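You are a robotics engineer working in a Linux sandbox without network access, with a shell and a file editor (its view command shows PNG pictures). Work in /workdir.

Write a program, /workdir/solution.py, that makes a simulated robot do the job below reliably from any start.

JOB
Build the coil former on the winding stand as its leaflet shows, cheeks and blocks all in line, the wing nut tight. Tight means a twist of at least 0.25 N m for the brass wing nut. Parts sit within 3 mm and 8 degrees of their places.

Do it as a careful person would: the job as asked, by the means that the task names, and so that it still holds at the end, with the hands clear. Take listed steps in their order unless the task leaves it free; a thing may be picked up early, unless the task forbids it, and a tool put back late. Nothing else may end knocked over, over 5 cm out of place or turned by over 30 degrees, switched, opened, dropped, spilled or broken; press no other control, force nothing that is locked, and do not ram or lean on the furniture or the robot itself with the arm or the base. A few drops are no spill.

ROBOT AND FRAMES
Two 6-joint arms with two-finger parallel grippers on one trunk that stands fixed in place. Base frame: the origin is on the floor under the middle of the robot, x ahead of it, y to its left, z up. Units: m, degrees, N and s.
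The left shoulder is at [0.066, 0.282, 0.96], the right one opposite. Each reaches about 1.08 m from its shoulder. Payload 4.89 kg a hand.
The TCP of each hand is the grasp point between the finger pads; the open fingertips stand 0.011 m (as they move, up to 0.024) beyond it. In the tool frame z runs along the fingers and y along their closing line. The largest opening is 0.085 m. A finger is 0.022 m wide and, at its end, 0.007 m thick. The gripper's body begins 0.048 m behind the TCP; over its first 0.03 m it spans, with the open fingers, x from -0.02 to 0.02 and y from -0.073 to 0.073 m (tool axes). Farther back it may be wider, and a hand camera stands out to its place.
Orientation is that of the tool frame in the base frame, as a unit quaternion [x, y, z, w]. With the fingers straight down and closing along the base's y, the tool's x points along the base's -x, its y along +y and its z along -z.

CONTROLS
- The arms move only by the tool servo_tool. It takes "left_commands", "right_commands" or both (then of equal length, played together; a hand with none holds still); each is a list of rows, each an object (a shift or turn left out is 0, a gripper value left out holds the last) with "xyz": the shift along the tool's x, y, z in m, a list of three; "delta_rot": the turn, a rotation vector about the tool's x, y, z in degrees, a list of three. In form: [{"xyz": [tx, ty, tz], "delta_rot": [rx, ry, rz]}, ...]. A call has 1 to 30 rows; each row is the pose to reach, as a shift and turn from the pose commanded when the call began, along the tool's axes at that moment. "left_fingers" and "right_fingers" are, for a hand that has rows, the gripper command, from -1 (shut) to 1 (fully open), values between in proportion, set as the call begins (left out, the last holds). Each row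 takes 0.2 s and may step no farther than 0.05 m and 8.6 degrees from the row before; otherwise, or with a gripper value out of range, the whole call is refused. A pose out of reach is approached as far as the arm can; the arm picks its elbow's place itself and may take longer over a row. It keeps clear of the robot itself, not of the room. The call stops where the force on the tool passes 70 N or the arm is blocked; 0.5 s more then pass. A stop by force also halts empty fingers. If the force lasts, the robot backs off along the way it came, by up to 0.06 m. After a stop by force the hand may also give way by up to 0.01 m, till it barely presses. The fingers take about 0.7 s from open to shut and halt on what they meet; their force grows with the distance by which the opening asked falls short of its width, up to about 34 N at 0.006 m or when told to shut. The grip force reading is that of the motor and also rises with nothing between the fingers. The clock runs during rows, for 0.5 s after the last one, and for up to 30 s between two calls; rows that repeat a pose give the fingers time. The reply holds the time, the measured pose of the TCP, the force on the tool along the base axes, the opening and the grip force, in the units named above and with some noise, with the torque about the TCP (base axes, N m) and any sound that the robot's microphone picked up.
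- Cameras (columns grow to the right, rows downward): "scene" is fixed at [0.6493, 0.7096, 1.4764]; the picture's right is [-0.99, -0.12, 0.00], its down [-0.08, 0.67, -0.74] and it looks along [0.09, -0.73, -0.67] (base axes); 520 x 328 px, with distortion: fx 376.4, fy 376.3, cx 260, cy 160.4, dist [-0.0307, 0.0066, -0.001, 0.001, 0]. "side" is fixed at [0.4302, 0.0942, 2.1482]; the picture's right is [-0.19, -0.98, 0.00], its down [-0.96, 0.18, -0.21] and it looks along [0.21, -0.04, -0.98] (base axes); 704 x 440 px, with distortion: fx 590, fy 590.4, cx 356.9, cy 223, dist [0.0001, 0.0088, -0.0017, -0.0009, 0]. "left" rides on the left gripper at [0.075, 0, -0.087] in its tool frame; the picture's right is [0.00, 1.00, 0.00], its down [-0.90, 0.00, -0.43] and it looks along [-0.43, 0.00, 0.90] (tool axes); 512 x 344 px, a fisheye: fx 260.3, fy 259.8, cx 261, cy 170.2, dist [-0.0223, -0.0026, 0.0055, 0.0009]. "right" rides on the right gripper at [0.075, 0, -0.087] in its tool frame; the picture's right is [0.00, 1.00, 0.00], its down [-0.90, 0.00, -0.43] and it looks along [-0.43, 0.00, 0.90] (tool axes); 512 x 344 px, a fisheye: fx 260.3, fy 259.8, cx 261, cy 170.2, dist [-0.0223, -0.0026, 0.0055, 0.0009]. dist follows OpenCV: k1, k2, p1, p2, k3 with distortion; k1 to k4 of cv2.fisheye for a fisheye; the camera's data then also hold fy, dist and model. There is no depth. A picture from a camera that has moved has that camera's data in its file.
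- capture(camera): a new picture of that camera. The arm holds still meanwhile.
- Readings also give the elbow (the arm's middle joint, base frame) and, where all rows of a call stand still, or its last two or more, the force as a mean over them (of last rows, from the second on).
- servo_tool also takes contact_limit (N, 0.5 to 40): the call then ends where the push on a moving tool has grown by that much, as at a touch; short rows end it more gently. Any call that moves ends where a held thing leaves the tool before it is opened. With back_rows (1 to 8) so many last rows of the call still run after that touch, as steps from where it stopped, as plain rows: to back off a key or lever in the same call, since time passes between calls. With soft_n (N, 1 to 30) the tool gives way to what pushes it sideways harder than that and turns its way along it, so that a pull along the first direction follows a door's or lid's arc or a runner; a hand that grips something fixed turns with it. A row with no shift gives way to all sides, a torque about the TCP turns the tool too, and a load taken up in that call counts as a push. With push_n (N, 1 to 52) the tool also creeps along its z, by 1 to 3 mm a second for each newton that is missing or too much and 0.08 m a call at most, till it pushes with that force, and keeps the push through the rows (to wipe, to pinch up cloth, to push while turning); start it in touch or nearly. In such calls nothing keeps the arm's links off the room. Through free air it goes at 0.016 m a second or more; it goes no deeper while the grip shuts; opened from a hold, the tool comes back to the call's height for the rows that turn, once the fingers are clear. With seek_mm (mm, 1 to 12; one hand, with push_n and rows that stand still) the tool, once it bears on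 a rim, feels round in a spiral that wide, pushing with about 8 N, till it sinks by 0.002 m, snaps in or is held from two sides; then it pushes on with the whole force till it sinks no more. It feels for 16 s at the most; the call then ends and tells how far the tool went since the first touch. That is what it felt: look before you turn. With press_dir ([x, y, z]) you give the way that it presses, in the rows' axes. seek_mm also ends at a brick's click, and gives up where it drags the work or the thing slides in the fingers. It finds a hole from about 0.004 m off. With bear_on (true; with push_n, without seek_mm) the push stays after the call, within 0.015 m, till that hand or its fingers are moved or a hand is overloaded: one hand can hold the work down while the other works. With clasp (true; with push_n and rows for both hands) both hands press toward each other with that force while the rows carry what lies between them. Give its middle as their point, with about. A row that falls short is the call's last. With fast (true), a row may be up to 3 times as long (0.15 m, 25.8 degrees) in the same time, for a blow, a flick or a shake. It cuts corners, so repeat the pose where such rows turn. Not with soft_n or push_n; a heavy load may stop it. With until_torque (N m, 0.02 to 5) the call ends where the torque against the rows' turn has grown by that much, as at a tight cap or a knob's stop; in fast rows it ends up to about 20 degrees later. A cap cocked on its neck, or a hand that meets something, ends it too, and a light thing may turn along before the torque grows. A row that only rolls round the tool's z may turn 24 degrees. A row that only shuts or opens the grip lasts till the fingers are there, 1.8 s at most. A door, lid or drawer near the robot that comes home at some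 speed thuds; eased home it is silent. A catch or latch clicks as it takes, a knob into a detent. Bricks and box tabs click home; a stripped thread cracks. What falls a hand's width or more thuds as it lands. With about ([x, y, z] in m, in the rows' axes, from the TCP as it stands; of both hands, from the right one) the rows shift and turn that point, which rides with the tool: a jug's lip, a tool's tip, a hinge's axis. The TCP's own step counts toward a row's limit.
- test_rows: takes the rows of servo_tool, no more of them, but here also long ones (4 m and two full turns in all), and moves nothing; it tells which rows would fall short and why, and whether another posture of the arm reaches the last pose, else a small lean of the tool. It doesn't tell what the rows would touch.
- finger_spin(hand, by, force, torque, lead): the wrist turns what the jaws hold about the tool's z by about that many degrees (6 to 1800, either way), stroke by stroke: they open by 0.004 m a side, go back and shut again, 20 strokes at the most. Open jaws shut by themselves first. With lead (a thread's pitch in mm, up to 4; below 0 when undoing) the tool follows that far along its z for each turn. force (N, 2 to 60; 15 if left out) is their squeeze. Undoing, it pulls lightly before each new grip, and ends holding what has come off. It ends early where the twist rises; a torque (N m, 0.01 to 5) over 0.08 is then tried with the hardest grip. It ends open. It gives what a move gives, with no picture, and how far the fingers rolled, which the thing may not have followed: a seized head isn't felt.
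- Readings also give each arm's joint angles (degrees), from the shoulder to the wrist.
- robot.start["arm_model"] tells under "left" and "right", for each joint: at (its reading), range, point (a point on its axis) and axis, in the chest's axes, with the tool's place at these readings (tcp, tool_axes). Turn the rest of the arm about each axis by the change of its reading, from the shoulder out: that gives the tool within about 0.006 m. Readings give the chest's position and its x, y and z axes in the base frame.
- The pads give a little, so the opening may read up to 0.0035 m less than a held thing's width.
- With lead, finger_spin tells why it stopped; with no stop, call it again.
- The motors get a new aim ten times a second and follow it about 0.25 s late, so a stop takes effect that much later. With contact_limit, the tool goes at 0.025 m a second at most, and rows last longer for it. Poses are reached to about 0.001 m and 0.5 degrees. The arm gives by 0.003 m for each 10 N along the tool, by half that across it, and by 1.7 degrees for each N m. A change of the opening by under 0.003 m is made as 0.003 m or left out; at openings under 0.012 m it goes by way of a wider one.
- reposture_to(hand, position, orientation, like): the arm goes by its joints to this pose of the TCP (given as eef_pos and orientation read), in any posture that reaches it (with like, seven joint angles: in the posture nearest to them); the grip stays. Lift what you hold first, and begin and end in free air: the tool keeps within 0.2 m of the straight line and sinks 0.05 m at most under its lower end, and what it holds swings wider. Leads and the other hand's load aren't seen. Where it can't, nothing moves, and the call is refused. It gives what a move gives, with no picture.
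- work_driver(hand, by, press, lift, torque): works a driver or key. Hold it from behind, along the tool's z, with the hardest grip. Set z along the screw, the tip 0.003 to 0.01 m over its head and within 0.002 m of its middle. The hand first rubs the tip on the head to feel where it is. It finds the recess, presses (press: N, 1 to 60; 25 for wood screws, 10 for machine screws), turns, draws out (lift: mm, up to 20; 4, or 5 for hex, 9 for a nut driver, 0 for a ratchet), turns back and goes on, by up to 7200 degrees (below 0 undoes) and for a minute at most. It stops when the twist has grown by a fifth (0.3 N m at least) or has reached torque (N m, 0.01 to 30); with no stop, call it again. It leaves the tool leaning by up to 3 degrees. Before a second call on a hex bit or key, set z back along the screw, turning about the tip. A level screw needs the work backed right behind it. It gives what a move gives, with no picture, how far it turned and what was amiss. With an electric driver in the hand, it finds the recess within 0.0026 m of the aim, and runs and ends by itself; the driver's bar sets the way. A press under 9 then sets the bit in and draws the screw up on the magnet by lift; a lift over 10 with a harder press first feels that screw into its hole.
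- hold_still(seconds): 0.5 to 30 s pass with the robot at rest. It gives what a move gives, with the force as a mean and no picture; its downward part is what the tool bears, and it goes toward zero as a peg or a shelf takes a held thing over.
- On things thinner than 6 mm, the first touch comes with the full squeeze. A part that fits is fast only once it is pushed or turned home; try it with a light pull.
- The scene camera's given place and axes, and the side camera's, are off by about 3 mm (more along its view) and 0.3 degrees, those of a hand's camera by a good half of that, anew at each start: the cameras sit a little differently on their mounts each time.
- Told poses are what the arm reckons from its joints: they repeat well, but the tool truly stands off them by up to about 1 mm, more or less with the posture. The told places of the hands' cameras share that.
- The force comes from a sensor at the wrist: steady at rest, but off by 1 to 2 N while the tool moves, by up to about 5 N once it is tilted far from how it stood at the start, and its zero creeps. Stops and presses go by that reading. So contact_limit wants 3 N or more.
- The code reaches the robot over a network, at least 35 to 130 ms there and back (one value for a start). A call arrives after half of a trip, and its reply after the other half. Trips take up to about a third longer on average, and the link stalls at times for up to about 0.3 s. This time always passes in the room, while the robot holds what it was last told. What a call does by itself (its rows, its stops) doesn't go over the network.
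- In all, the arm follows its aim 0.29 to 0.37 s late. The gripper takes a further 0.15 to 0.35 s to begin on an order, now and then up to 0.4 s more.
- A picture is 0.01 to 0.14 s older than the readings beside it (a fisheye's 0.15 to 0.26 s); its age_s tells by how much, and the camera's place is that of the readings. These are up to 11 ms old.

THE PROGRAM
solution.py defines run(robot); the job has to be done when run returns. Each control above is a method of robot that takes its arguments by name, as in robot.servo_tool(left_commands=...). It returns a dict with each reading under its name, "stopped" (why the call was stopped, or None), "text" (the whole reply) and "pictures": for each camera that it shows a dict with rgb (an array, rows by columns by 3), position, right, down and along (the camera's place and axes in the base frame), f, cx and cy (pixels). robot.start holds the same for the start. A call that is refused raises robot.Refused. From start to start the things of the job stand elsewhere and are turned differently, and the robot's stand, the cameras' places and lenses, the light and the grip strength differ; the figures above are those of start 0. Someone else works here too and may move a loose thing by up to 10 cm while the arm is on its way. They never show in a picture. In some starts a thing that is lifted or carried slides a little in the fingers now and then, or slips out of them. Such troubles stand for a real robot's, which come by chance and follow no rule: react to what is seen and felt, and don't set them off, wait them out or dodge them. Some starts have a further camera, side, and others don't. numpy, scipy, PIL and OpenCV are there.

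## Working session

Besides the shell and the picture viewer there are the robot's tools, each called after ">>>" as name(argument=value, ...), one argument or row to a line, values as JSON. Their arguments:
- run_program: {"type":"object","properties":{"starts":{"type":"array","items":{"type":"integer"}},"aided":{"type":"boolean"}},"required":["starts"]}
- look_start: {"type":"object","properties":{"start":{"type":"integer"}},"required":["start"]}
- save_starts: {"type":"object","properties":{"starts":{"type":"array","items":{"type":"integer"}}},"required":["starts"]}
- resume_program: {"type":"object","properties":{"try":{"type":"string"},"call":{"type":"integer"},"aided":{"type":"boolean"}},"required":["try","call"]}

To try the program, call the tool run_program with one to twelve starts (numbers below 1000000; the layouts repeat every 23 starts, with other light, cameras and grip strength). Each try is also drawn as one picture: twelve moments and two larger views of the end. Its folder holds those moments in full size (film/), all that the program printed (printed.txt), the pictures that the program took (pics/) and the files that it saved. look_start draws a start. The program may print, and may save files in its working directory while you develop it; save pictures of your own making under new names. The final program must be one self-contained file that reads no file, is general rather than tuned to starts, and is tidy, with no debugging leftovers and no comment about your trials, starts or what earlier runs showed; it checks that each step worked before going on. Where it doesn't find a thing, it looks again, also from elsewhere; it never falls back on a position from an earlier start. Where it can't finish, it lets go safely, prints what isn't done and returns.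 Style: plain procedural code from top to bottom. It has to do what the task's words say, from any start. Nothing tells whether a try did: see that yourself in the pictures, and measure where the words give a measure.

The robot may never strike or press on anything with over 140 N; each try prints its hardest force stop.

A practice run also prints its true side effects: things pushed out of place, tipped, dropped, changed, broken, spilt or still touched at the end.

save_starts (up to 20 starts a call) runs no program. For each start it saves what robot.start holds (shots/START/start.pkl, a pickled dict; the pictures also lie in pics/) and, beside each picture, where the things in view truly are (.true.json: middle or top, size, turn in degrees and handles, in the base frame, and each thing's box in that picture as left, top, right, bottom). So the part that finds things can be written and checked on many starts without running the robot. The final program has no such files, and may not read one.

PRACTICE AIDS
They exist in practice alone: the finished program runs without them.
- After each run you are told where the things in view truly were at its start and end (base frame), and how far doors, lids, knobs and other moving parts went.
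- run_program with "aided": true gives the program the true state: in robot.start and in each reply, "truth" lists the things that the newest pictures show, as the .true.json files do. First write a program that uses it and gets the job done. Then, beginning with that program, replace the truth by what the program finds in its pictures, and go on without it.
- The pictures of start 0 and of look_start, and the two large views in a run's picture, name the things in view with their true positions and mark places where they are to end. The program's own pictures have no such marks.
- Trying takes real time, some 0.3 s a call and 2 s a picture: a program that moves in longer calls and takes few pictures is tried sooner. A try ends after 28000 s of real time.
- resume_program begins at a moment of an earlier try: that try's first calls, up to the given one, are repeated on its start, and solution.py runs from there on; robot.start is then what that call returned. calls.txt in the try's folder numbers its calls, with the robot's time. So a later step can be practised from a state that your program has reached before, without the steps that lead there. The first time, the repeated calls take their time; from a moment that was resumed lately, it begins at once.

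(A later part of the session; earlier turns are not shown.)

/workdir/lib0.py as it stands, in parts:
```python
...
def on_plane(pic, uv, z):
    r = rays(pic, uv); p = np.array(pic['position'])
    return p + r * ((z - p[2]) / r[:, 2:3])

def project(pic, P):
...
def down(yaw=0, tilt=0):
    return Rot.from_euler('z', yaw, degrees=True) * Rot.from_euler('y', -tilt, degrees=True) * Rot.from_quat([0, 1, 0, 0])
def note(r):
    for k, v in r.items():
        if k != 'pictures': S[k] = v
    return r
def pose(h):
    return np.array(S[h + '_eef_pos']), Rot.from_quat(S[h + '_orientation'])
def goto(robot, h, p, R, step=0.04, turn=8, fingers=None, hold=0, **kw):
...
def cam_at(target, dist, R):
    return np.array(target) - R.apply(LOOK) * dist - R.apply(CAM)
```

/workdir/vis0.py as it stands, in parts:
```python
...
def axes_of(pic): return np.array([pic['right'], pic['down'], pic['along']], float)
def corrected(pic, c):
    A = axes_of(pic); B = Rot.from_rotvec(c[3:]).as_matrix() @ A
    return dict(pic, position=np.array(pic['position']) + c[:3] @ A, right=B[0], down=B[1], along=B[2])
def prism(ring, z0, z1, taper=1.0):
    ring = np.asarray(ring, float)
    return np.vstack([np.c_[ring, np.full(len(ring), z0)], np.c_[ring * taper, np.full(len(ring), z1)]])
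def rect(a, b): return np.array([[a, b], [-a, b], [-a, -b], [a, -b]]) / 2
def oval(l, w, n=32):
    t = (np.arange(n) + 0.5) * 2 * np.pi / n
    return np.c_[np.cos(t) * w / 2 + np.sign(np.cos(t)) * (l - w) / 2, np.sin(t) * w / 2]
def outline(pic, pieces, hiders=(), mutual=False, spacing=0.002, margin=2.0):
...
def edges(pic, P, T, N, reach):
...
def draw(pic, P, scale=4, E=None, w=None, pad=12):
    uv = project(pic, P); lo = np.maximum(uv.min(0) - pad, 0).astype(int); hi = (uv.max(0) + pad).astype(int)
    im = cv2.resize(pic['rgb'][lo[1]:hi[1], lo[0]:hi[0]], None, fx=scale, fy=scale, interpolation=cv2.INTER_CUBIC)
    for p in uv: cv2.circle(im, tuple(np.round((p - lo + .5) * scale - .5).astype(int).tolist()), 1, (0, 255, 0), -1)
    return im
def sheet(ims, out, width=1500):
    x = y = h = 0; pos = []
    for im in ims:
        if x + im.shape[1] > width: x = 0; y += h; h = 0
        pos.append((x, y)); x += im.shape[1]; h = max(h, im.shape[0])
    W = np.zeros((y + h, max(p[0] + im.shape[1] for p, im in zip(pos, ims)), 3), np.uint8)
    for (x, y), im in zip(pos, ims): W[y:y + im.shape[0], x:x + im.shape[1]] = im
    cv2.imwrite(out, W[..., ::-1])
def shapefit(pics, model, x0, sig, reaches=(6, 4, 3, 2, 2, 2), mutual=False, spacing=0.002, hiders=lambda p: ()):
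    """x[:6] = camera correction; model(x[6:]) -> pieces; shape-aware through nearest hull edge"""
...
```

View /workdir/v/m.png

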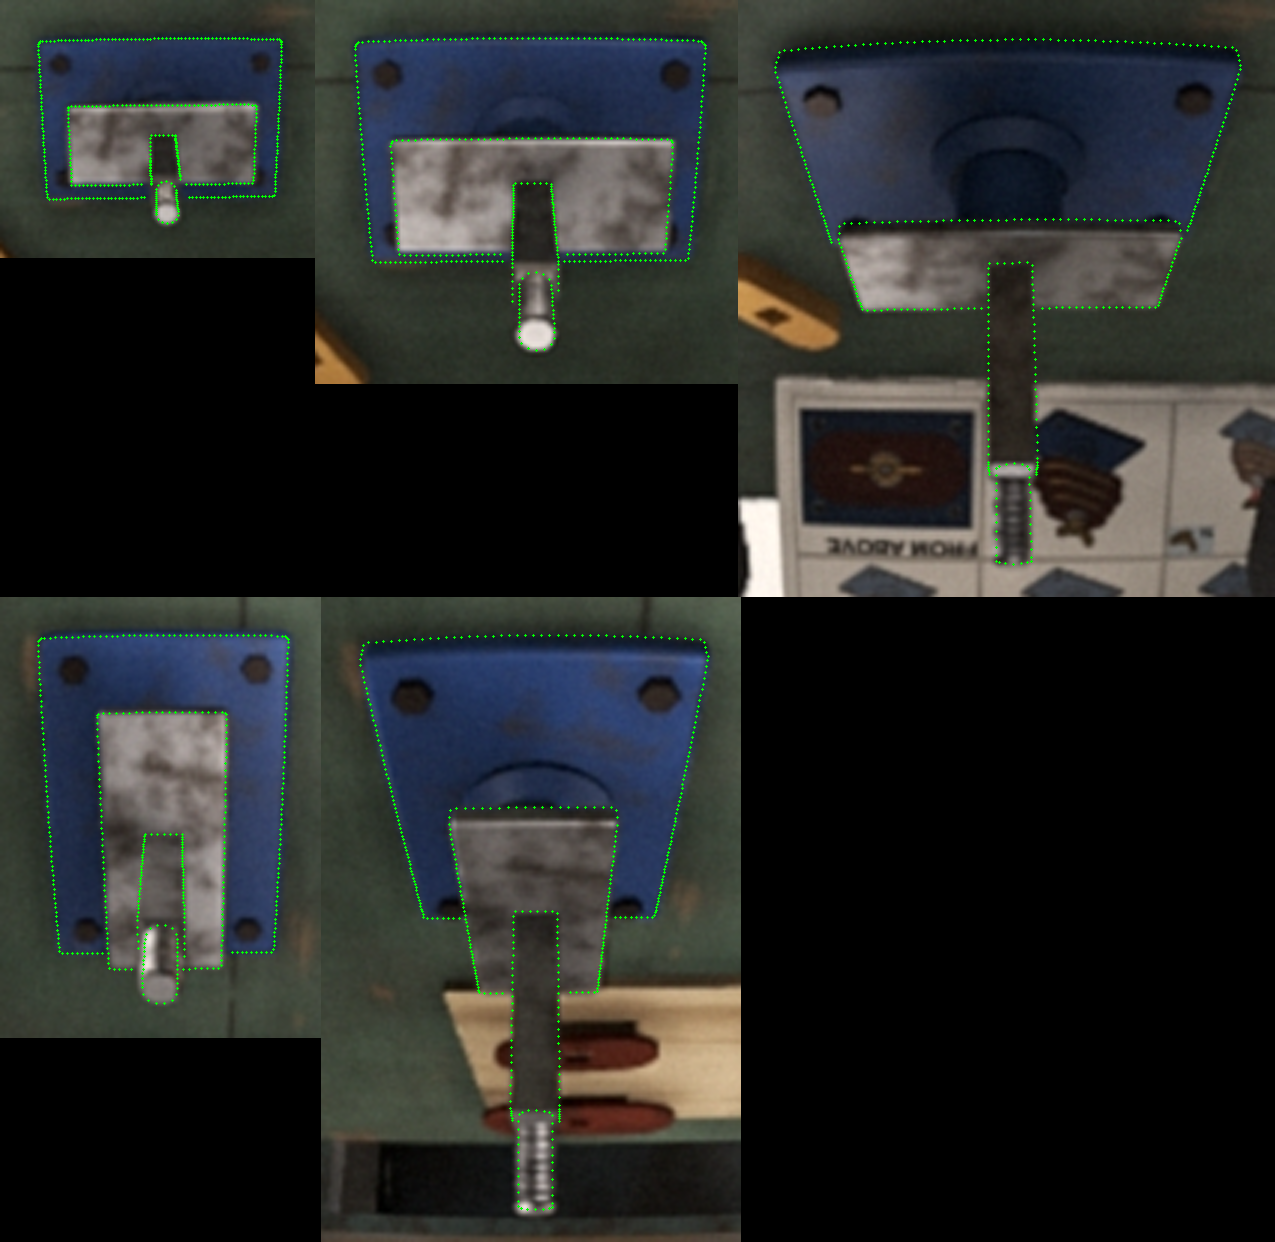

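```bash
cd /workdir; cat >> lib0.py <<'E'
def ik(h, p, R):
    side = 1 if h == 'left' else -1
    B = np.array([0.06, 0.42 * side, 0.96]); M = R.as_matrix()
    W = np.array(p) - 0.242 * M[:, 2] - B
    az = np.arctan2(W[1], W[0]) + side * np.arcsin(0.134 / np.hypot(W[0], W[1]))
    u = np.array([np.cos(az), np.sin(az), 0]); n = np.array([-u[1], u[0], 0])
    a = np.cross(M[:, 2], n); a /= np.linalg.norm(a)
    Q = W - 0.1 * a
    j7 = np.degrees(np.arctan2(np.cross(-a, M[:, 0]) @ -M[:, 2], -a @ M[:, 0])) * side
    return 0.817 - np.hypot(Q @ u, Q[2]), j7
E
cat > e2.py <<'E'
def run(robot):
    note(robot.start)
    shots = []
    def snap(h, tag):
        r = note(robot.capture(camera=h)); shots.append((tag, h, r['pictures'][h], dict(S)))
    def view(h, tag, c, yaw, tilt, dist, hold=5):
        R = down(yaw, tilt); p = cam_at(c, dist, R)
        if ik(h, p, R)[0] < 0.004: print('skip', tag, yaw, tilt); return
        r = goto(robot, h, p, R, hold=hold); snap(h, tag)
        print(tag, yaw, tilt, np.round(ik(h, p, R), 3), r[h + '_joint angles'], np.round((pose(h)[0] - p) * 1000, 1), r['stopped'])
    def true(name):
        return [t for t in note(robot.capture(camera='scene'))['truth'] if t['name'] == name]
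    st = [0.85, 0.01, 0.80]
    h = 'right'
    view(h, 'settle', st, 0, 0, 0.22, 0)
    for i in range(4):
        snap(h, 'settle')
    for h, sg in (('right', 1), ('left', -1)):
        for yaw, tilt in ((0, 0), (0, 25), (45, 25), (45, 0), (90, 25), (90, 0), (135, 0), (45, 10), (-45, 0), (-90, 0), (-90, -25), (-130, -25), (-45, 20)):
            view(h, 'stand', st, yaw * sg, tilt, 0.205)
        goto(robot, h, [0.7, -0.3 * sg, 0.95], down())
    h = 'right'
    for name in ('brass wing nut', 'steel clamp collar', 'large former block', 'medium former block'):
        c = true(name)[0]['centre']
        goto(robot, h, [c[0], c[1], 0.92], down())
        c = true(name)[0]['centre']
        near = 'block' in name
        for yaw, tilt in ((0, -25), (15, 25), (90, 10), (150, 0), (45, 0), (-75, 10)):
            view(h, name, c, yaw, tilt if not near else min(tilt, 0), 0.17 if near else 0.15)
        goto(robot, h, [c[0], c[1], 0.92], down(-60))
    goto(robot, h, [0.6, -0.3, 0.95], down())
    h = 'left'
    for c in ([0.673, 0.173, 0.75], [0.669, 0.283, 0.75], [0.833, 0.18, 0.75]):
        goto(robot, h, [c[0], c[1], 0.85], down())
        for yaw, tilt in ((0, -25), (0, 30), (-90, 30), (-150, 0), (-45, 0), (60, 0)):
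            view(h, 'cheek%.3f' % c[1], c, yaw, tilt, 0.16)
    pickle.dump(shots, open('shots.pkl', 'wb'))
E
cat lib0.py e2.py > solution.py
```

```text
(no output)
```

>>> run_program(
  starts=[0],
  aided=true,
)

```text
start 0: the program ran to its end; ended at 268 s after 158 calls; force stops 0; side effects: none; picture: runs/004_start0/film.png
truly, at the start (base frame, m): large former cheek middle [0.828, 0.29, 0.75], turned 1.0 degrees; large former block middle [0.769, -0.127, 0.736], turned 180.0 degrees; large former cheek middle [0.673, 0.173, 0.75], turned 3.0 degrees; medium former block middle [0.697, 0.002, 0.736], turned 42.0 degrees; medium former cheek middle [0.669, 0.283, 0.75], turned 5.0 degrees; small former block middle [0.94, -0.088, 0.736], turned -147.0 degrees; small former cheek middle [0.833, 0.18, 0.75], turned 7.0 degrees; steel clamp collar middle [0.695, -0.225, 0.735], turned -35.0 degrees; brass wing nut middle [0.81, -0.296, 0.742], turned -75.0 degrees; blue bearing carton middle [0.73, -0.47, 0.738], turned -82.0 degrees
truly, at the end (base frame, m): large former cheek middle [0.828, 0.29, 0.75], turned 1.0 degrees; large former block middle [0.769, -0.127, 0.736], turned 180.0 degrees; large former cheek middle [0.673, 0.173, 0.75], turned 3.0 degrees; medium former block middle [0.697, 0.002, 0.736], turned 42.0 degrees; medium former cheek middle [0.669, 0.283, 0.75], turned 5.0 degrees; small former block middle [0.94, -0.088, 0.736], turned -147.0 degrees; small former cheek middle [0.833, 0.18, 0.75], turned 7.0 degrees; steel clamp collar middle [0.695, -0.225, 0.735], turned -35.0 degrees; brass wing nut middle [0.85, -0.227, 0.739], turned -62.0 degrees; ribbed parts board middle [0.751, 0.231, 0.739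], turned -87.0 degrees; blue bearing carton middle [0.73, -0.47, 0.738], turned -82.0 degrees; coil former leaflet middle [1.133, 0.092, 0.863], turned -93.0 degrees; brown spares mailer left inner wall middle [0.745, -0.577, 0.731], turned to -0.0 degrees (shut 90.0, open 0.0); red seal carton middle [0.88, -0.5, 0.74], turned -102.0 degrees; brown spares mailer left wall top middle [0.745, -0.61, 0.731], turned to -0.0 degrees (shut 90.0, open 0.0); brown spares mailer left front ear middle [0.663, -0.658, 0.731], turned to -0.0 degrees (shut 90.0, open 0.0)
truly, parts that move: brown spares mailer left inner wall turns from 90 (shut) to 0 (open) degrees: -0 at the start, -0 to -0 on the way, -0 at the end; brown spares mailer left wall top turns from 90 (shut) to 0 (open) degrees: -0 at the start, -0 to -0 on the way, -0 at the end; brown spares mailer left outer wall turns from 90 (shut) to 0 (open) degrees: -0 at the start, -0 to -0 on the way, -0 at the end; brown spares mailer left front ear turns from 90 (shut) to 0 (open) degrees: -0 at the start, -0 to -0 on the way, -0 at the end; brown spares mailer left back ear turns from 90 (shut) to 0 (open) degrees: 0 at the start, 0 to 0 on the way, 0 at the end
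, 119.6, 90.2, -32.6] [-0.5  0.6 -0.5] None
large former block -75 0 [ 0.156 87.25 ] [12.2, 48.2, 0.0, 72.1, 120.2, 90.0, 87.1] [-0.1 -0.7  0.6] None
medium former block 0 -25 [ 0.036 18.226] [19.9, 66.9, 0.0, 33.6, 76.7, 81.3, 17.9] [-0.1  0.9  0.1] None
medium former block 15 0 [0.157 8.402] [23.4, 48.2, 0.0, 72.4, 120.5, 90.1, 8.2] [-0.  -0.3 -0.2] None
medium former block 90 0 [  0.158 -66.444] [23.6, 48.0, 0.0, 72.8, 120.9, 90.0, -66.4] [-0.1 -0.  -0.1] None
medium former block 150 0 [   0.16 -126.46] [23.5, 47.9, 0.0, 73.0, 120.8, 89.8, -126.3] [ 0.4  0.5 -0. ] None
medium former block 45 0 [  0.157 -21.523] [23.5, 48.0, 0.0, 72.7, 120.9, 90.2, -21.5] [-0.5 -0.5  0.2] None
medium former block -75 0 [ 0.16 98.28] [23.4, 48.0, 0.0, 72.7, 120.7, 90.4, 98.1] [ 0.8  0.4 -0.5] None
cheek0.173 0 -25 [0.127 7.723] [8.5, 50.6, 0.0, 64.9, 90.8, 86.4, 7.7] [-0.3  0.3  0.1] None
cheek0.173 0 30 [ 0.392 11.429] [13.2, 34.7, 0.0, 117.5, 181.9, 96.6, 11.4] [ 0.2 -0.2  0.1] None
cheek0.173 -90 30 [  0.307 -93.401] [-3.0, 35.2, 0.0, 102.8, 136.1, 60.1, -93.2] [-0.4  0.5  0.2] None
cheek0.173 -150 0 [   0.266 -139.395] [10.7, 35.6, 0.0, 95.2, 130.8, 90.2, -139.6] [ 0.5  0.2 -0.5] None
cheek0.173 -45 0 [  0.257 -34.442] [10.6, 36.4, 0.0, 93.7, 130.3, 90.0, -34.3] [-0.4 -0.4  0. ] None
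cheek0.173 60 0 [ 0.262 69.733] [9.8, 36.0, 0.0, 94.4, 130.4, 90.2, 69.8] [-0.1  0.1  0. ] None
cheek0.283 0 -25 [0.158 0.21 ] [0.2, 46.5, 0.0, 72.8, 94.2, 89.9, 0.6] [-0.9  0.4 -0.5] None
cheek0.283 0 30 [0.438 0.32 ] [0.3, 31.5, 0.0, 124.9, 186.3, 89.9, 0.3] [-0.1  0.   0. ] None
cheek0.283 -90 30 [   0.318 -105.385] [-13.5, 33.1, 0.0, 104.5, 129.8, 60.9, -105.4] [0.6 0.6 0.6] None
cheek0.283 -150 0 [   0.304 -149.422] [0.8, 31.8, 0.0, 102.4, 134.2, 90.6, -149.6] [-0.  -0.3 -0.8] None
cheek0.283 -45 0 [  0.294 -44.311] [0.6, 32.6, 0.0, 100.6, 133.2, 89.7, -44.3] [-0.6 -0.  -0.1] None
cheek0.283 60 0 [ 0.298 59.778] [-0.2, 32.2, 0.0, 101.4, 134.1, 90.0, 59.7] [0.5 0.1 0.1] None
skip cheek0.180 0 -25
cheek0.180 0 30 [0.244 8.167] [9.3, 46.5, 0.0, 90.9, 166.8, 94.5, 8.3] [1.2 0.2 0.5] None
cheek0.180 -90 30 [  0.147 -93.295] [-2.9, 51.8, 0.0, 70.4, 120.9, 59.8, -93.1] [-0.4 -0.4 -0.4] None
cheek0.180 -150 0 [ 1.17000e-01 -1.42007e+02] [8.0, 53.1, 0.0, 61.9, 114.6, 90.0, -142.0] [ 0.1  0.  -0.1] None
cheek0.180 -45 0 [  0.108 -37.013] [7.9, 54.2, 0.0, 59.7, 113.9, 89.7, -37.3] [-0.3  0.2  0.2] None
cheek0.180 60 0 [ 0.112 67.308] [7.3, 53.7, 0.0, 60.7, 114.4, 90.2, 67.2] [0.  0.5 0.1] None
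```

```bash
cd /workdir; cat > t.py <<'E'
from vis0 import *
np.set_printoptions(precision=2,suppress=True,linewidth=200)
sh=pickle.load(open('runs/004_start0/shots.pkl','rb'))
se=[s for s in sh if s[0]=='settle']
g=lambda p:cv2.cvtColor(p['rgb'],cv2.COLOR_RGB2GRAY).astype(np.float32)[20:200,150:370]
for s in se:
    M=np.eye(2,3,dtype=np.float32);cv2.findTransformECC(g(se[-1][2]),g(s[2]),M,cv2.MOTION_TRANSLATION)
    print(s[2]['position']*1000,s[2]['along']*1000,s[2]['right']*1000,s[2]['age_s'],M[:,2])
def model(x):
    px,py,yaw,bl,bw,b0,b1,pl,pw,p0,p1,a,a1,sd,s1=x
    ps=[prism(rect(bl,bw),b0,b1),prism(rect(pl,pw),p0,p1),prism(rect(a,a),p1,a1),prism(oval(sd,sd),a1+.004,s1)]
    R=Rot.from_euler('z',yaw)
    return [R.apply(v)+[px,py,0] for v in ps]
for h in('right','left'):
    P=[s[2] for s in sh if s[0]=='stand' and s[1]==h]
    x0=[0]*6+[.85,.01,np.pi/2,.126,.088,.73,.738,.089,.039,.774,.779,.0118,.834,.0095,.858]
    x,sd=shapefit(P,model,x0,[.002]*3+[.003]*3+[.01]*15)
    print(len(P),x[:6]*1000,sd[:6]*1000);print(x[6:]*1000);print(sd[6:]*1000)
    for p in P:
        y,_=shapefit([p],model,x,[.002]*3+[1e-5]*3+[1e-6]*15,reaches=(3,2,2))
        print((y-x)[:3]*1000)
E
python3 t.py | paste - - ; python3 - <<'E'
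from vis0 import *
sh=pickle.load(open('runs/004_start0/shots.pkl','rb'))
sheet([cv2.resize(s[2]['rgb'][100:240,191:331],None,fx=3,fy=3,interpolation=cv2.INTER_CUBIC) for s in sh if 'nut' in s[0]]+[cv2.resize(s[2]['rgb'][135:205,226:296],None,fx=3,fy=3,interpolation=cv2.INTER_CUBIC) for s in sh if 'collar' in s[0]],'v/m.png',1300)
print([[t for t in s[3]['truth'] if 'nut' in t['name']] for s in sh if 'nut' in s[0]][-1])
E
```

```text
[754.8  11.1 999.1] [ 429.6    1.3 -903. ] [  -1.  1000.     0.9] 0.169 [-0.06  0.03]	[754.8  11.1 999.1] [ 429.6    1.3 -903. ] [  -1.  1000.     0.9] 0.165 [0.01 0.02]
[754.8  11.1 999.2] [ 429.6    1.3 -903. ] [  -1.  1000.     0.9] 0.172 [0.02 0.02]	[754.8  11.1 999.2] [ 429.6    1.3 -903. ] [  -1.  1000.     0.9] 0.169 [ 0.01 -0.01]
[754.8  11.1 999.2] [ 429.6    1.3 -903. ] [  -1.  1000.     0.9] 0.175 [ 0. -0.]	median |r| 0.2653531486718705 inl 0.8182457786116323
11 [ 1.8   0.85 -0.87  0.88  5.7  -8.6 ] [0.12 0.16 1.72 0.7  0.54 0.82]	[ 850.01    9.77 1566.99  126.53   87.26  736.18  737.83   89.53   38.92  777.8   778.4    11.91  834.48    8.13  860.04]
[0.02 0.02 1.03 1.06 0.74 0.55 0.55 0.75 0.33 0.22 0.2  0.11 0.35 0.11 0.52]	median |r| 0.22135020085165066 inl 0.8790697674418605
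[-0.08  0.15 -0.37]	median |r| 0.22891694013943817 inl 0.7974025974025974
[-0.15  0.07 -0.14]	median |r| 0.19491504868265302 inl 0.8392370572207084
[-0.04 -0.22  0.48]	median |r| 0.2079090580185829 inl 0.887468030690537
[-0.06 -0.03  0.31]	median |r| 0.3277689836999274 inl 0.7831325301204819
[-0.11 -1.06  1.42]	median |r| 0.4596202083362147 inl 0.7422434367541766
[0.22 0.03 0.03]	median |r| 0.20586398168187797 inl 0.8263305322128851
[-0.02 -0.09  0.24]	median |r| 0.19922522823237782 inl 0.8388746803069054
[ 0.16 -0.06 -0.11]	median |r| 0.19492268668320775 inl 0.9171122994652406
[ 0.02 -0.4  -0.23]	median |r| 0.24244001773605312 inl 0.8909574468085106
[-0.24  0.16 -0.56]	median |r| 0.15758576524997936 inl 0.8725761772853186
[ 0.06  0.04 -0.13]	median |r| 0.30154982832692956 inl 0.7940590111642744
13 [ 0.3  -2.55  0.26  8.49 -2.26  5.55] [0.12 0.23 1.8  0.92 0.57 0.86]	[ 849.97    9.31 1576.13  125.12   85.84  736.19  740.18   88.74   38.46  778.56  779.31   11.93  834.6     9.13  857.25]
[0.01 0.02 1.07 1.11 0.76 0.58 0.55 0.79 0.35 0.22 0.21 0.11 0.37 0.11 0.54]	median |r| 0.13214825604041575 inl 0.8376470588235294
[-0.26  0.24 -0.47]	median |r| 0.3034398038087325 inl 0.8372703412073491
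[-0.06  0.06 -0.43]	median |r| 0.20129083142243082 inl 0.9423076923076923
[-0.04  0.04 -0.02]	median |r| 0.1845445048706117 inl 0.8634020618556701
[ 0.06 -0.16  0.11]	median |r| 0.23545908974983285 inl 0.801452784503632
[ 0.07 -1.1   2.28]	median |r| 0.34840375399128487 inl 0.7883211678832117
[ 0.2  -0.44 -0.94]	median |r| 0.35621615738204687 inl 0.7532133676092545
[-0.15  0.24 -2.49]	median |r| 0.17627136469750532 inl 0.8870056497175142
[-0.02 -0.02  0.13]	median |r| 0.15478899048567504 inl 0.884318766066838
[-0.02 -0.13  0.37]	median |r| 0.37043375706654547 inl 0.8292682926829268
[ 0.08 -0.35  0.68]	median |r| 0.18901834359275105 inl 0.8
[ 0.13  0.21 -0.9 ]	median |r| 0.3180636819966794 inl 0.7835616438356164
[-0.19  0.22  0.33]	median |r| 0.22187115500275056 inl 0.8448753462603878
[-0.02  0.04  0.04]	
[{'name': 'brass wing nut', 'centre': [0.85, -0.227, 0.739], 'size': [0.054, 0.023, 0.028], 'yaw': -62.0, 'tilt': 118, 'foot_top_z': [0.722, 0.756]}]
```

View /workdir/v/m.png

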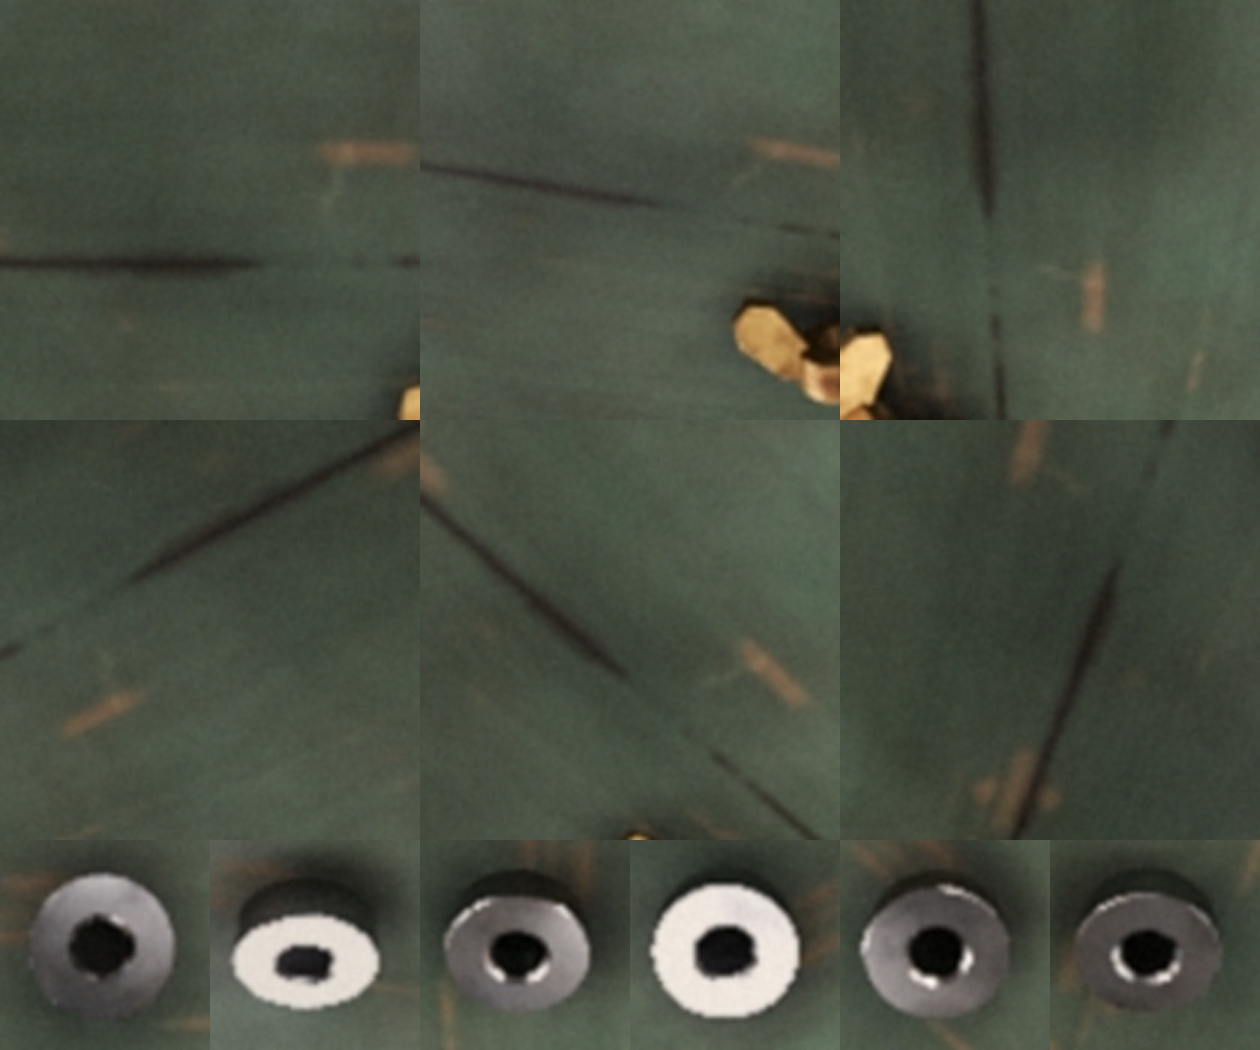

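```bash
cd /workdir; cat >> vis0.py <<'E'
def rim(ring, z0, z1, hole=False, n=None, spacing=0.002):
    ring = np.asarray(ring); E = np.roll(ring, -1, 0) - ring; L = np.linalg.norm(E, axis=1); cum = np.r_[0, np.cumsum(L)]
    n = n or int(cum[-1] / spacing)
    s = (np.arange(n) + .5) * cum[-1] / n; k = np.searchsorted(cum, s) - 1
    T = E[k] / L[k, None]; P = ring[k] + T * (s - cum[k])[:, None]
    N = np.c_[T[:, 1], -T[:, 0], np.zeros(n)] * (-1 if hole else 1)
    return np.stack([np.c_[P, np.full(n, z1)], np.c_[P, np.full(n, z0)], N], 1)
def rimfit(pics, model, x0, sig, reaches=(5, 3, 2, 1.5, 1.5), verbose=True):
    x = np.array(x0, float); sig = np.array(sig, float)
    for reach in reaches:
        obs = []
        for pic in pics:
            p = corrected(pic, x[:6]); M, hid = model(x[7:])
            top, bot, N = M[:, 0], M[:, 1], M[:, 2]; T = np.cross(N, [0, 0, 1.])
            near = ((p['position'] - top) * N).sum(1) > 0
            E, n, w = edges(p, top, T, N, reach)
            gap = near * abs(((project(p, bot) - project(p, top)) * n).sum(1))
            w = w * np.where((gap > 0.4) & (gap < 2 * reach + .5), 0.0, 1)
            A, c = axes_of(p), p['position']
            for V in hid:
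                q = project(p, V); H = cv2.convexHull(q.astype(np.float32))
                w = w * np.array([(cv2.pointPolygonTest(H, (float(u), float(v)), True) < -3) or t[2] >= V[:, 2].max() - 1e-6 for (u, v), t in zip(project(p, top), top)])
            obs.append((pic, E, n, w))
        def res(x):
            V = model(x[7:])[0][:, 0]
            return np.concatenate([((project(corrected(pic, x[:6]), V) - E) * n).sum(1) + x[6] * 1000 for pic, E, n, w in obs])
        w0 = np.concatenate([o[3] for o in obs])
        for it in range(4):
            r = res(x); J = np.array([(res(x + np.eye(len(x))[k] * 1e-7) - r) / 1e-7 for k in range(len(x))]).T
            w = w0 / (1 + (r / (reach / 3)) ** 2) ** 2 / 0.5 ** 2
            H = J.T @ (J * w[:, None]) + np.diag(sig ** -2.0)
            x -= np.linalg.solve(H, J.T @ (w * r) + (x - x0) / sig ** 2)
    r = res(x)
    if verbose: print('median |r| %.3f' % np.median(abs(r[w0 > .5])), 'inl %.2f' % np.mean((abs(r[w0 > .2]) < .5)))
    return x, np.sqrt(np.diag(np.linalg.inv(H)))
def placed(M, px, py, yaw):
    R = Rot.from_euler('z', yaw).as_matrix(); M = M @ R.T
    if M.ndim == 2: return M + [px, py, 0]
    M[:, :2] += [px, py, 0]; return M
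E
cat > t.py <<'E'
from vis0 import *
np.set_printoptions(precision=2,suppress=True,linewidth=200)
sh=pickle.load(open('runs/004_start0/shots.pkl','rb'))
def model(x):
    px,py,yaw,bl,bw,b1,pl,pw,p1,sd,s1=x
    M=np.vstack([rim(rect(bl,bw),b1-.008,b1,n=150),rim(rect(pl,pw),p1-.005,p1,n=130),rim(oval(sd,sd),s1-.001,s1,n=24)])
    return placed(M,px,py,yaw),[placed(v,px,py,yaw) for v in (prism(rect(pl,pw),p1-.005,p1),prism(rect(.012,.012),p1,s1))]
cal={}
sh3=dict(pickle.load(open('runs/003_start0/shots.pkl','rb')))
for h in('right','left','r3'):
    P=[s[2] for s in sh if s[0]=='stand' and s[1]==h] or [v['pictures']['right'] for k,v in sh3.items() if 'stand' in k]
    x0=[0]*7+[.85,.01,np.pi/2,.126,.088,.738,.089,.039,.779,.0095,.859]
    x,sd=rimfit(P,model,x0,[.002]*3+[.005]*3+[.0003]+[.01]*11,reaches=(6,5,4,3,2,1.5,1.5))
    print(h,len(P),x[:7]*1000,sd[:7]*1000);print(x[7:]*1000);print(sd[7:]*1000)
    cal[h]=x[:7]
pickle.dump(cal,open('cal.pkl','wb'))
for tag,h,c,yaw,l,w,t in(('large former block','right',(.769,-.127,.743),0,.104,.044,.013),('medium former block','right',(.697,.002,.743),42,.086,.035,.013),('cheek0.173','left',(.673,.173,.753),3,.122,.058,.005),('cheek0.283','left',(.669,.283,.753),5,.102,.049,.005),('cheek0.180','left',(.833,.18,.753),7,.082,.04,.005),('steel clamp collar','right',(.695,-.225,.74),0,.028,.028,.01)):
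    P=[s[2] for s in sh if s[0]==tag]
    def m(x):
        px,py,z,yaw,l,w,a=x
        return placed(np.vstack([rim(oval(l,w,64),z-t,z,n=150),rim(rect(a,a) if 'collar' not in tag else oval(a,a),z-t,z,True,n=32)]),px,py,yaw),[]
    x,sd=rimfit(P,m,np.r_[cal[h][:6],0,c,np.radians(yaw),l,w,.013],[1e-7]*7+[.01]*7)
    print(tag,x[7:]*1000)
E
python3 t.py
```

```text
median |r| 0.261 inl 0.74
right 11 [ 1.86  0.76 -0.6   0.75  5.89 -9.28  0.61] [0.12 0.15 1.84 0.66 0.55 0.98 0.16]
[ 850.09    9.83 1566.74  125.53   86.52  736.73   88.51   37.85  777.89    7.36  859.58]
[0.02 0.03 1.26 1.18 0.85 0.58 0.85 0.45 0.22 0.2  0.55]
median |r| 0.293 inl 0.71
left 13 [-0.04 -1.9  -0.15  5.11 -3.75  8.07  0.56] [0.12 0.16 1.9  0.72 0.54 1.   0.15]
[ 850.01    9.23 1579.2   124.28   84.96  739.3    88.01   37.68  778.76    7.24  859.97]
[0.02 0.03 1.23 1.2  0.85 0.59 0.87 0.44 0.22 0.19 0.57]
median |r| 0.257 inl 0.75
r3 5 [ 0.55  0.49  1.88  4.86  0.28 -4.58  0.44] [0.15 0.39 0.91 1.13 0.57 0.86 0.13]
[ 850.03    9.79 1571.48  123.72   86.17  739.04   87.74   38.12  779.49    7.62  859.33]
[0.06 0.06 1.23 0.69 0.54 0.39 0.53 0.35 0.27 0.28 0.37]
median |r| 0.183 inl 0.82
large former block [ 768.88 -127.24  742.07  -12.95  102.89   43.57   12.46]
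median |r| 0.168 inl 0.94
medium former block [696.46   2.36 742.16 720.62  84.94  34.72  12.45]
median |r| 0.242 inl 0.81
cheek0.173 [673.27 172.51 752.59  53.08 119.97  57.3   12.74]
median |r| 0.238 inl 0.85
cheek0.283 [668.48 282.49 752.52  87.75 100.2   48.36  12.67]
median |r| 0.189 inl 0.86
cheek0.180 [833.02 179.52 752.64 125.45  80.23  39.33  12.67]
median |r| 0.439 inl 0.52
steel clamp collar [ 695.1  -224.53  739.37   -1.02   27.43   27.16   11.62]
```

```bash
cd /workdir; cat > t.py <<'E'
from vis0 import *
np.set_printoptions(precision=2,suppress=True,linewidth=200)
cal=pickle.load(open('cal.pkl','rb'))
sh3=dict(pickle.load(open('runs/003_start0/shots.pkl','rb')))
P=[v['pictures']['right'] for k,v in sh3.items() if 'nut' in k]
p=corrected(P[0],cal['r3'][:6])
uv=(np.array([[285,200],[296,145],[323,124],[340,135],[353,165],[330,220],[308,239],[213,219],[168,177],[137,175],[125,207],[145,240],[190,268],[210,268]])+.5)/3-.5+[176,100]
W=on_plane(p,uv,0.7435)
R=Rot.from_euler('ZX',[-75,90],degrees=True)
print(R.inv().apply(W-[.81,-.296,.7415])*1000)
def model(x):
    px,py,pz,yaw,tilt,r0,r1,h,t=x[:9]; w=x[9:].reshape(-1,2)
    wing=prism(w,-t/2,t/2)[:,[0,2,1]]
    R=Rot.from_euler('ZX',[yaw,tilt])
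    return [R.apply(v-[0,0,.014])+[px,py,pz] for v in (wing,wing*[-1,1,1],prism(oval(2*r0,2*r0),0,h,r1/r0))]
w=np.array([[9,1.5],[13,2.5],[22,10.5],[27,19.5],[25.5,26],[20,27],[14,22.5],[8.5,12]])/1000
x0=np.r_[cal['r3'][:6],.81,-.296,.7415,np.radians(-75),np.pi/2,.0105,.0105,.012,.004,w.ravel()]
x,sd=shapefit(P,model,x0,[1e-7]*6+[.003]*3+[.05,.02]+[.002]*4+[.001]*16,mutual=True,spacing=.0008,reaches=(4,3,2,2,2,1.5,1.5))
print(x[6:15]*1000,'\n',x[15:].reshape(-1,2).T*1000)
sheet([draw(corrected(p,x[:6]),outline(corrected(p,x[:6]),model(x[6:]),mutual=True,spacing=.001,margin=0)[0],5,pad=6) for p in P],'v/m.png')
E
python3 t.py
```

```text
[[ -8.59   2.    -0.79]
 [-14.31   2.    10.56]
 [-21.53   2.    13.57]
 [-24.6    2.    10.15]
 [-25.63   2.     2.78]
 [-17.23   2.    -7.87]
 [-11.28   2.   -10.7 ]
 [  8.22   2.    -0.62]
 [ 15.55   2.    11.28]
 [ 22.29   2.    13.65]
 [ 26.9    2.     7.35]
 [ 24.46   2.    -1.12]
 [ 16.25   2.    -9.96]
 [ 11.86   2.   -11.16]]
median |r| 0.2874411246816835 inl 0.74
[  809.44  -296.33   741.72 -1305.8   1566.91    11.12    10.88    12.25     5.2 ] 
 [[ 8.86 14.36 21.44 25.91 25.04 20.47 14.54  8.11]
 [ 2.24  3.26 10.97 17.29 24.21 27.03 23.39 12.22]]
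```

View /workdir/v/m.png

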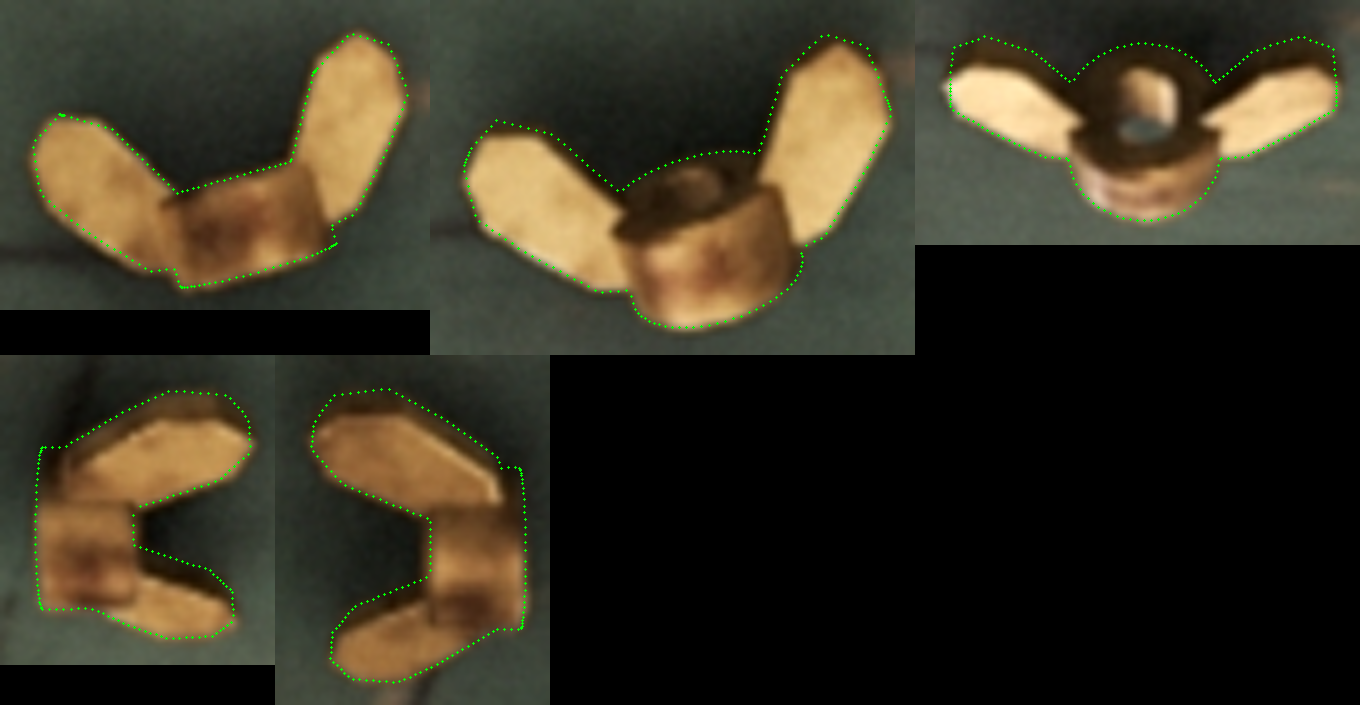

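```bash
cd /workdir; cat >> lib0.py <<'E'
def ext(gap): return np.sqrt(0.0575 ** 2 - (gap / 2 - 0.0056) ** 2) - 0.033
def fing(gap): return float(np.clip(gap / 0.085 * 2 - 1, -1, 1))
def grip(robot, h, gap, n=3):
    return note(robot.servo_tool(**{h + '_commands': [{}] * n, h + '_fingers': fing(gap)}))
def show(tag, r, h):
    extra = [l for l in r['text'].split('\n') if not l.startswith(('left_', 'right_', 'chest', 't:')) and 'allow a turn' not in l]
    print(tag, r['t'], r[h + '_eef_pos'], 'F', r[h + '_force'], 'T', r[h + '_ft_torque'], 'gap', r[h + '_finger_gap'], r[h + '_grip_force'], 'j7', r[h + '_joint angles'][-1], r['stopped'], extra)
def true(robot, name, cam='scene'):
    t = [t for t in note(robot.capture(camera=cam))['truth'] if t['name'] == name]
    print('  truth', [(a['centre'], a['yaw'], a['tilt']) for a in t])
    return t
Z = np.array([0, 0, 1.0])
E
cat > e3.py <<'E'
def run(robot):
    note(robot.start); h = 'right'; N = 'brass wing nut'
    for up in (0.15, 0.06, 0.03):
        t = true(robot, N, h)[0]
        Rn = Rot.from_euler('ZX', [t['yaw'], t['tilt']], degrees=True)
        c = np.array(t['centre']) + Rn.apply([0, 0, 0.0055]); c[2] -= 0.0005
        R = down(t['yaw'] + 90, 35)
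        g = np.array([0.003, 0, ext(0.053) - 0.006]) if t['tilt'] < 100 else np.array([0.007, 0, ext(0.053) - 0.004])
        goto(robot, h, c - R.apply(g) + Z * up, R, fingers=fing(0.072))
    t = true(robot, N, h)[0]
    show('down', goto(robot, h, c - R.apply(g), R, step=0.005, contact_limit=6), h)
    show('grip', grip(robot, h, 0), h); true(robot, N, h)
    show('up', goto(robot, h, c - R.apply(g) + Z * 0.05, R, step=0.02), h); true(robot, N, h)
    spot = np.array([0.76, -0.33, 0.73 + 0.0195])
    R = down(-90, -55)
    show('turn', goto(robot, h, spot - R.apply(g) + Z * 0.04, R), h); true(robot, N, h); true(robot, N)
    show('set', goto(robot, h, spot - R.apply(g) - Z * 0.002, R, step=0.003, contact_limit=4), h); true(robot, N, h)
    show('open', grip(robot, h, 0.072), h); true(robot, N, h)
    goto(robot, h, spot - R.apply(g) + Z * 0.05, R, step=0.02)
    t = true(robot, N, h)[0]
    yaw = (t['yaw'] + 90) % 180 - 90
    R = down(yaw); c = np.array(t['centre']); c[2] = 0.73 + 0.002 + ext(0.023)
    goto(robot, h, c + Z * 0.05, R, fingers=fing(0.04)); true(robot, N, h)
    show('down', goto(robot, h, c, R, step=0.005, contact_limit=6), h)
    show('grip', grip(robot, h, 0), h); true(robot, N, h)
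    goto(robot, h, c + Z * 0.145, R); true(robot, N, h)
    R = down(90)
    top = np.array([0.85, 0.0098, 0.86 + 0.002 + ext(0.023)])
    goto(robot, h, top + Z * 0.01, R)
    show('hover', goto(robot, h, top + Z * 0.004, R), h); true(robot, N, h)
    RL = down(-55, 50); goto(robot, 'left', cam_at([0.85, 0.01, 0.86], 0.22, RL), RL); true(robot, N, 'left')
E
cat lib0.py e3.py > solution.py
```

```text
(no output)
```

>>> run_program(
  starts=[0],
  aided=true,
)

```text
start 0: the program ran to its end; ended at 40 s after 33 calls; force stops 0; side effects: cf nut is still touched; picture: runs/005_start0/film.png
truly, at the start (base frame, m): large former cheek middle [0.828, 0.29, 0.75], turned 1.0 degrees; large former block middle [0.769, -0.127, 0.736], turned 180.0 degrees; large former cheek middle [0.673, 0.173, 0.75], turned 3.0 degrees; medium former block middle [0.697, 0.002, 0.736], turned 42.0 degrees; medium former cheek middle [0.669, 0.283, 0.75], turned 5.0 degrees; small former block middle [0.94, -0.088, 0.736], turned -147.0 degrees; small former cheek middle [0.833, 0.18, 0.75], turned 7.0 degrees; steel clamp collar middle [0.695, -0.225, 0.735], turned -35.0 degrees; brass wing nut middle [0.81, -0.296, 0.742], turned -75.0 degrees; blue bearing carton middle [0.73, -0.47, 0.738], turned -82.0 degrees
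truly, at the end (base frame, m): large former cheek middle [0.828, 0.29, 0.75], turned 1.0 degrees; large former block middle [0.769, -0.127, 0.736], turned 180.0 degrees; large former cheek middle [0.673, 0.173, 0.75], turned 3.0 degrees; medium former block middle [0.697, 0.002, 0.736], turned 42.0 degrees; medium former cheek middle [0.669, 0.283, 0.75], turned 5.0 degrees; small former block middle [0.94, -0.088, 0.736], turned -147.0 degrees; small former cheek middle [0.833, 0.18, 0.75], turned 7.0 degrees; steel clamp collar middle [0.695, -0.225, 0.735], turned -35.0 degrees; brass wing nut middle [0.85, 0.01, 0.878], turned -90.0 degrees; ribbed parts board middle [0.751, 0.231, 0.739], turned -87.0 degrees; coil former leaflet middle [1.133, 0.092, 0.863], turned -93.0 degrees; white wire spool middle [1.15, -0.28, 0.763], turned -90.0 degrees
truly, parts that move: brown spares mailer left inner wall turns from 90 (shut) to 0 (open) degrees: -0 at the start, -0 to -0 on the way, -0 at the end; brown spares mailer left wall top turns from 90 (shut) to 0 (open) degrees: -0 at the start, -0 to -0 on the way, -0 at the end; brown spares mailer left outer wall turns from 90 (shut) to 0 (open) degrees: -0 at the start, -0 to -0 on the way, -0 at the end; brown spares mailer left back ear turns from 90 (shut) to 0 (open) degrees: 0 at the start, 0 to 0 on the way, 0 at the end; brown spares mailer left front ear turns from 90 (shut) to 0 (open) degrees: -0 at the start, -0 to -0 on the way, -0 at the end
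  truth [([0.81, -0.296, 0.742], -75.0, 90)]
  truth [([0.81, -0.296, 0.742], -75.0, 90)]
  truth [([0.81, -0.296, 0.742], -75.0, 90)]
  truth [([0.81, -0.296, 0.742], -75.0, 90)]
down 7.1 [0.7997, -0.2987, 0.7548] F [-1.4, 0.2, -1.2] T [0.0, -0.26, -0.03] gap 0.0724 0.1 j7 -16.4 None []
grip 9.4 [0.7995, -0.2987, 0.7549] F [-1.1, 0.3, -1.0] T [-0.01, -0.19, -0.03] gap 0.0537 33.7 j7 -16.4 None []
  truth [([0.81, -0.296, 0.742], -75.0, 90)]
up 10.8 [0.7985, -0.2989, 0.8044] F [-0.8, 0.6, -2.5] T [-0.03, -0.22, -0.06] gap 0.0537 33.9 j7 -16.2 None []
  truth [([0.809, -0.296, 0.792], -75.0, 90)]
turn 15.0 [0.76, -0.3442, 0.796] F [-0.3, 0.3, -1.7] T [0.08, 0.03, -0.02] gap 0.0537 33.0 j7 56.3 None []
  truth [([0.76, -0.331, 0.785], 180.0, 1)]
  truth [([0.76, -0.33, 0.785], 180.0, 1)]
set 19.3 [0.7599, -0.3434, 0.7546] F [-0.3, -0.2, -0.5] T [0.13, 0.03, -0.02] gap 0.0537 33.1 j7 56.8 stopped in row 15 (right hand): the force on the tool changed by as much as was asked; the commanded pose now lies on the row's line, as far along as the tool got ["stopped in row 15 (right hand): the force on the tool changed by as much as was asked; the commanded pose now lies on the row's line, as far along as the tool got"]
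  truth [([0.76, -0.33, 0.744], 179.0, 0)]
open 21.3 [0.7599, -0.3434, 0.7546] F [-0.1, -0.4, -0.6] T [0.1, 0.04, 0.01] gap 0.0721 0.0 j7 56.8 None []
  truth [([0.76, -0.33, 0.744], 179.0, 0)]
  truth [([0.76, -0.33, 0.744], 179.0, 0)]
  truth [([0.76, -0.33, 0.744], 179.0, 0)]
down 29.2 [0.7602, -0.3297, 0.7566] F [-0.3, 0.2, 0.2] T [-0.04, -0.05, 0.02] gap 0.0401 0.1 j7 -3.0 None []
grip 30.9 [0.7602, -0.3296, 0.7565] F [-0.2, 0.6, 0.5] T [-0.05, -0.06, 0.02] gap 0.0231 33.5 j7 -3.0 None []
  truth [([0.76, -0.329, 0.744], 179.0, 0)]
  truth [([0.759, -0.329, 0.888], 179.0, 0)]
hover 36.6 [0.8503, 0.0096, 0.8904] F [0.0, -0.2, -0.7] T [0.04, -0.01, 0.0] gap 0.0231 33.3 j7 -70.0 None []
  truth [([0.85, 0.01, 0.878], -90.0, 0)]
  truth [([0.85, 0.01, 0.878], -90.0, 0)]
```

```bash
cd /workdir; cat > e4.py <<'E'
def run(robot):
    note(robot.start); h = 'right'; N = 'brass wing nut'
    p, R = pose(h)
    show('touch', goto(robot, h, p - Z * 0.012, R, step=0.0005, contact_limit=3), h); true(robot, N, 'left')
    show('spin', note(robot.finger_spin(hand=h, by=360, force=15, torque=0.3, lead=2.5)), h); true(robot, N, 'left')
    show('spin', note(robot.finger_spin(hand=h, by=720, force=15, torque=0.3, lead=2.5)), h); true(robot, N, 'left')
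    show('spin', note(robot.finger_spin(hand=h, by=720, force=15, torque=0.3, lead=2.5)), h); true(robot, N, 'left')
    show('spin', note(robot.finger_spin(hand=h, by=1800, force=15, torque=0.3, lead=2.5)), h); true(robot, N, 'left')
E
cat lib0.py e4.py > solution.py; ls runs/005_start0/pics/*.png | tr '\n' ' '
```

```text
runs/005_start0/pics/000_left.png runs/005_start0/pics/000_right.png runs/005_start0/pics/000_scene.png runs/005_start0/pics/000_side.png runs/005_start0/pics/001_right.png runs/005_start0/pics/003_right.png runs/005_start0/pics/005_right.png runs/005_start0/pics/007_right.png runs/005_start0/pics/011_right.png runs/005_start0/pics/013_right.png runs/005_start0/pics/016_right.png runs/005_start0/pics/017_scene.png runs/005_start0/pics/019_right.png runs/005_start0/pics/022_right.png runs/005_start0/pics/024_right.png runs/005_start0/pics/026_right.png runs/005_start0/pics/030_right.png runs/005_start0/pics/032_right.png runs/005_start0/pics/036_right.png runs/005_start0/pics/038_left.png 
```

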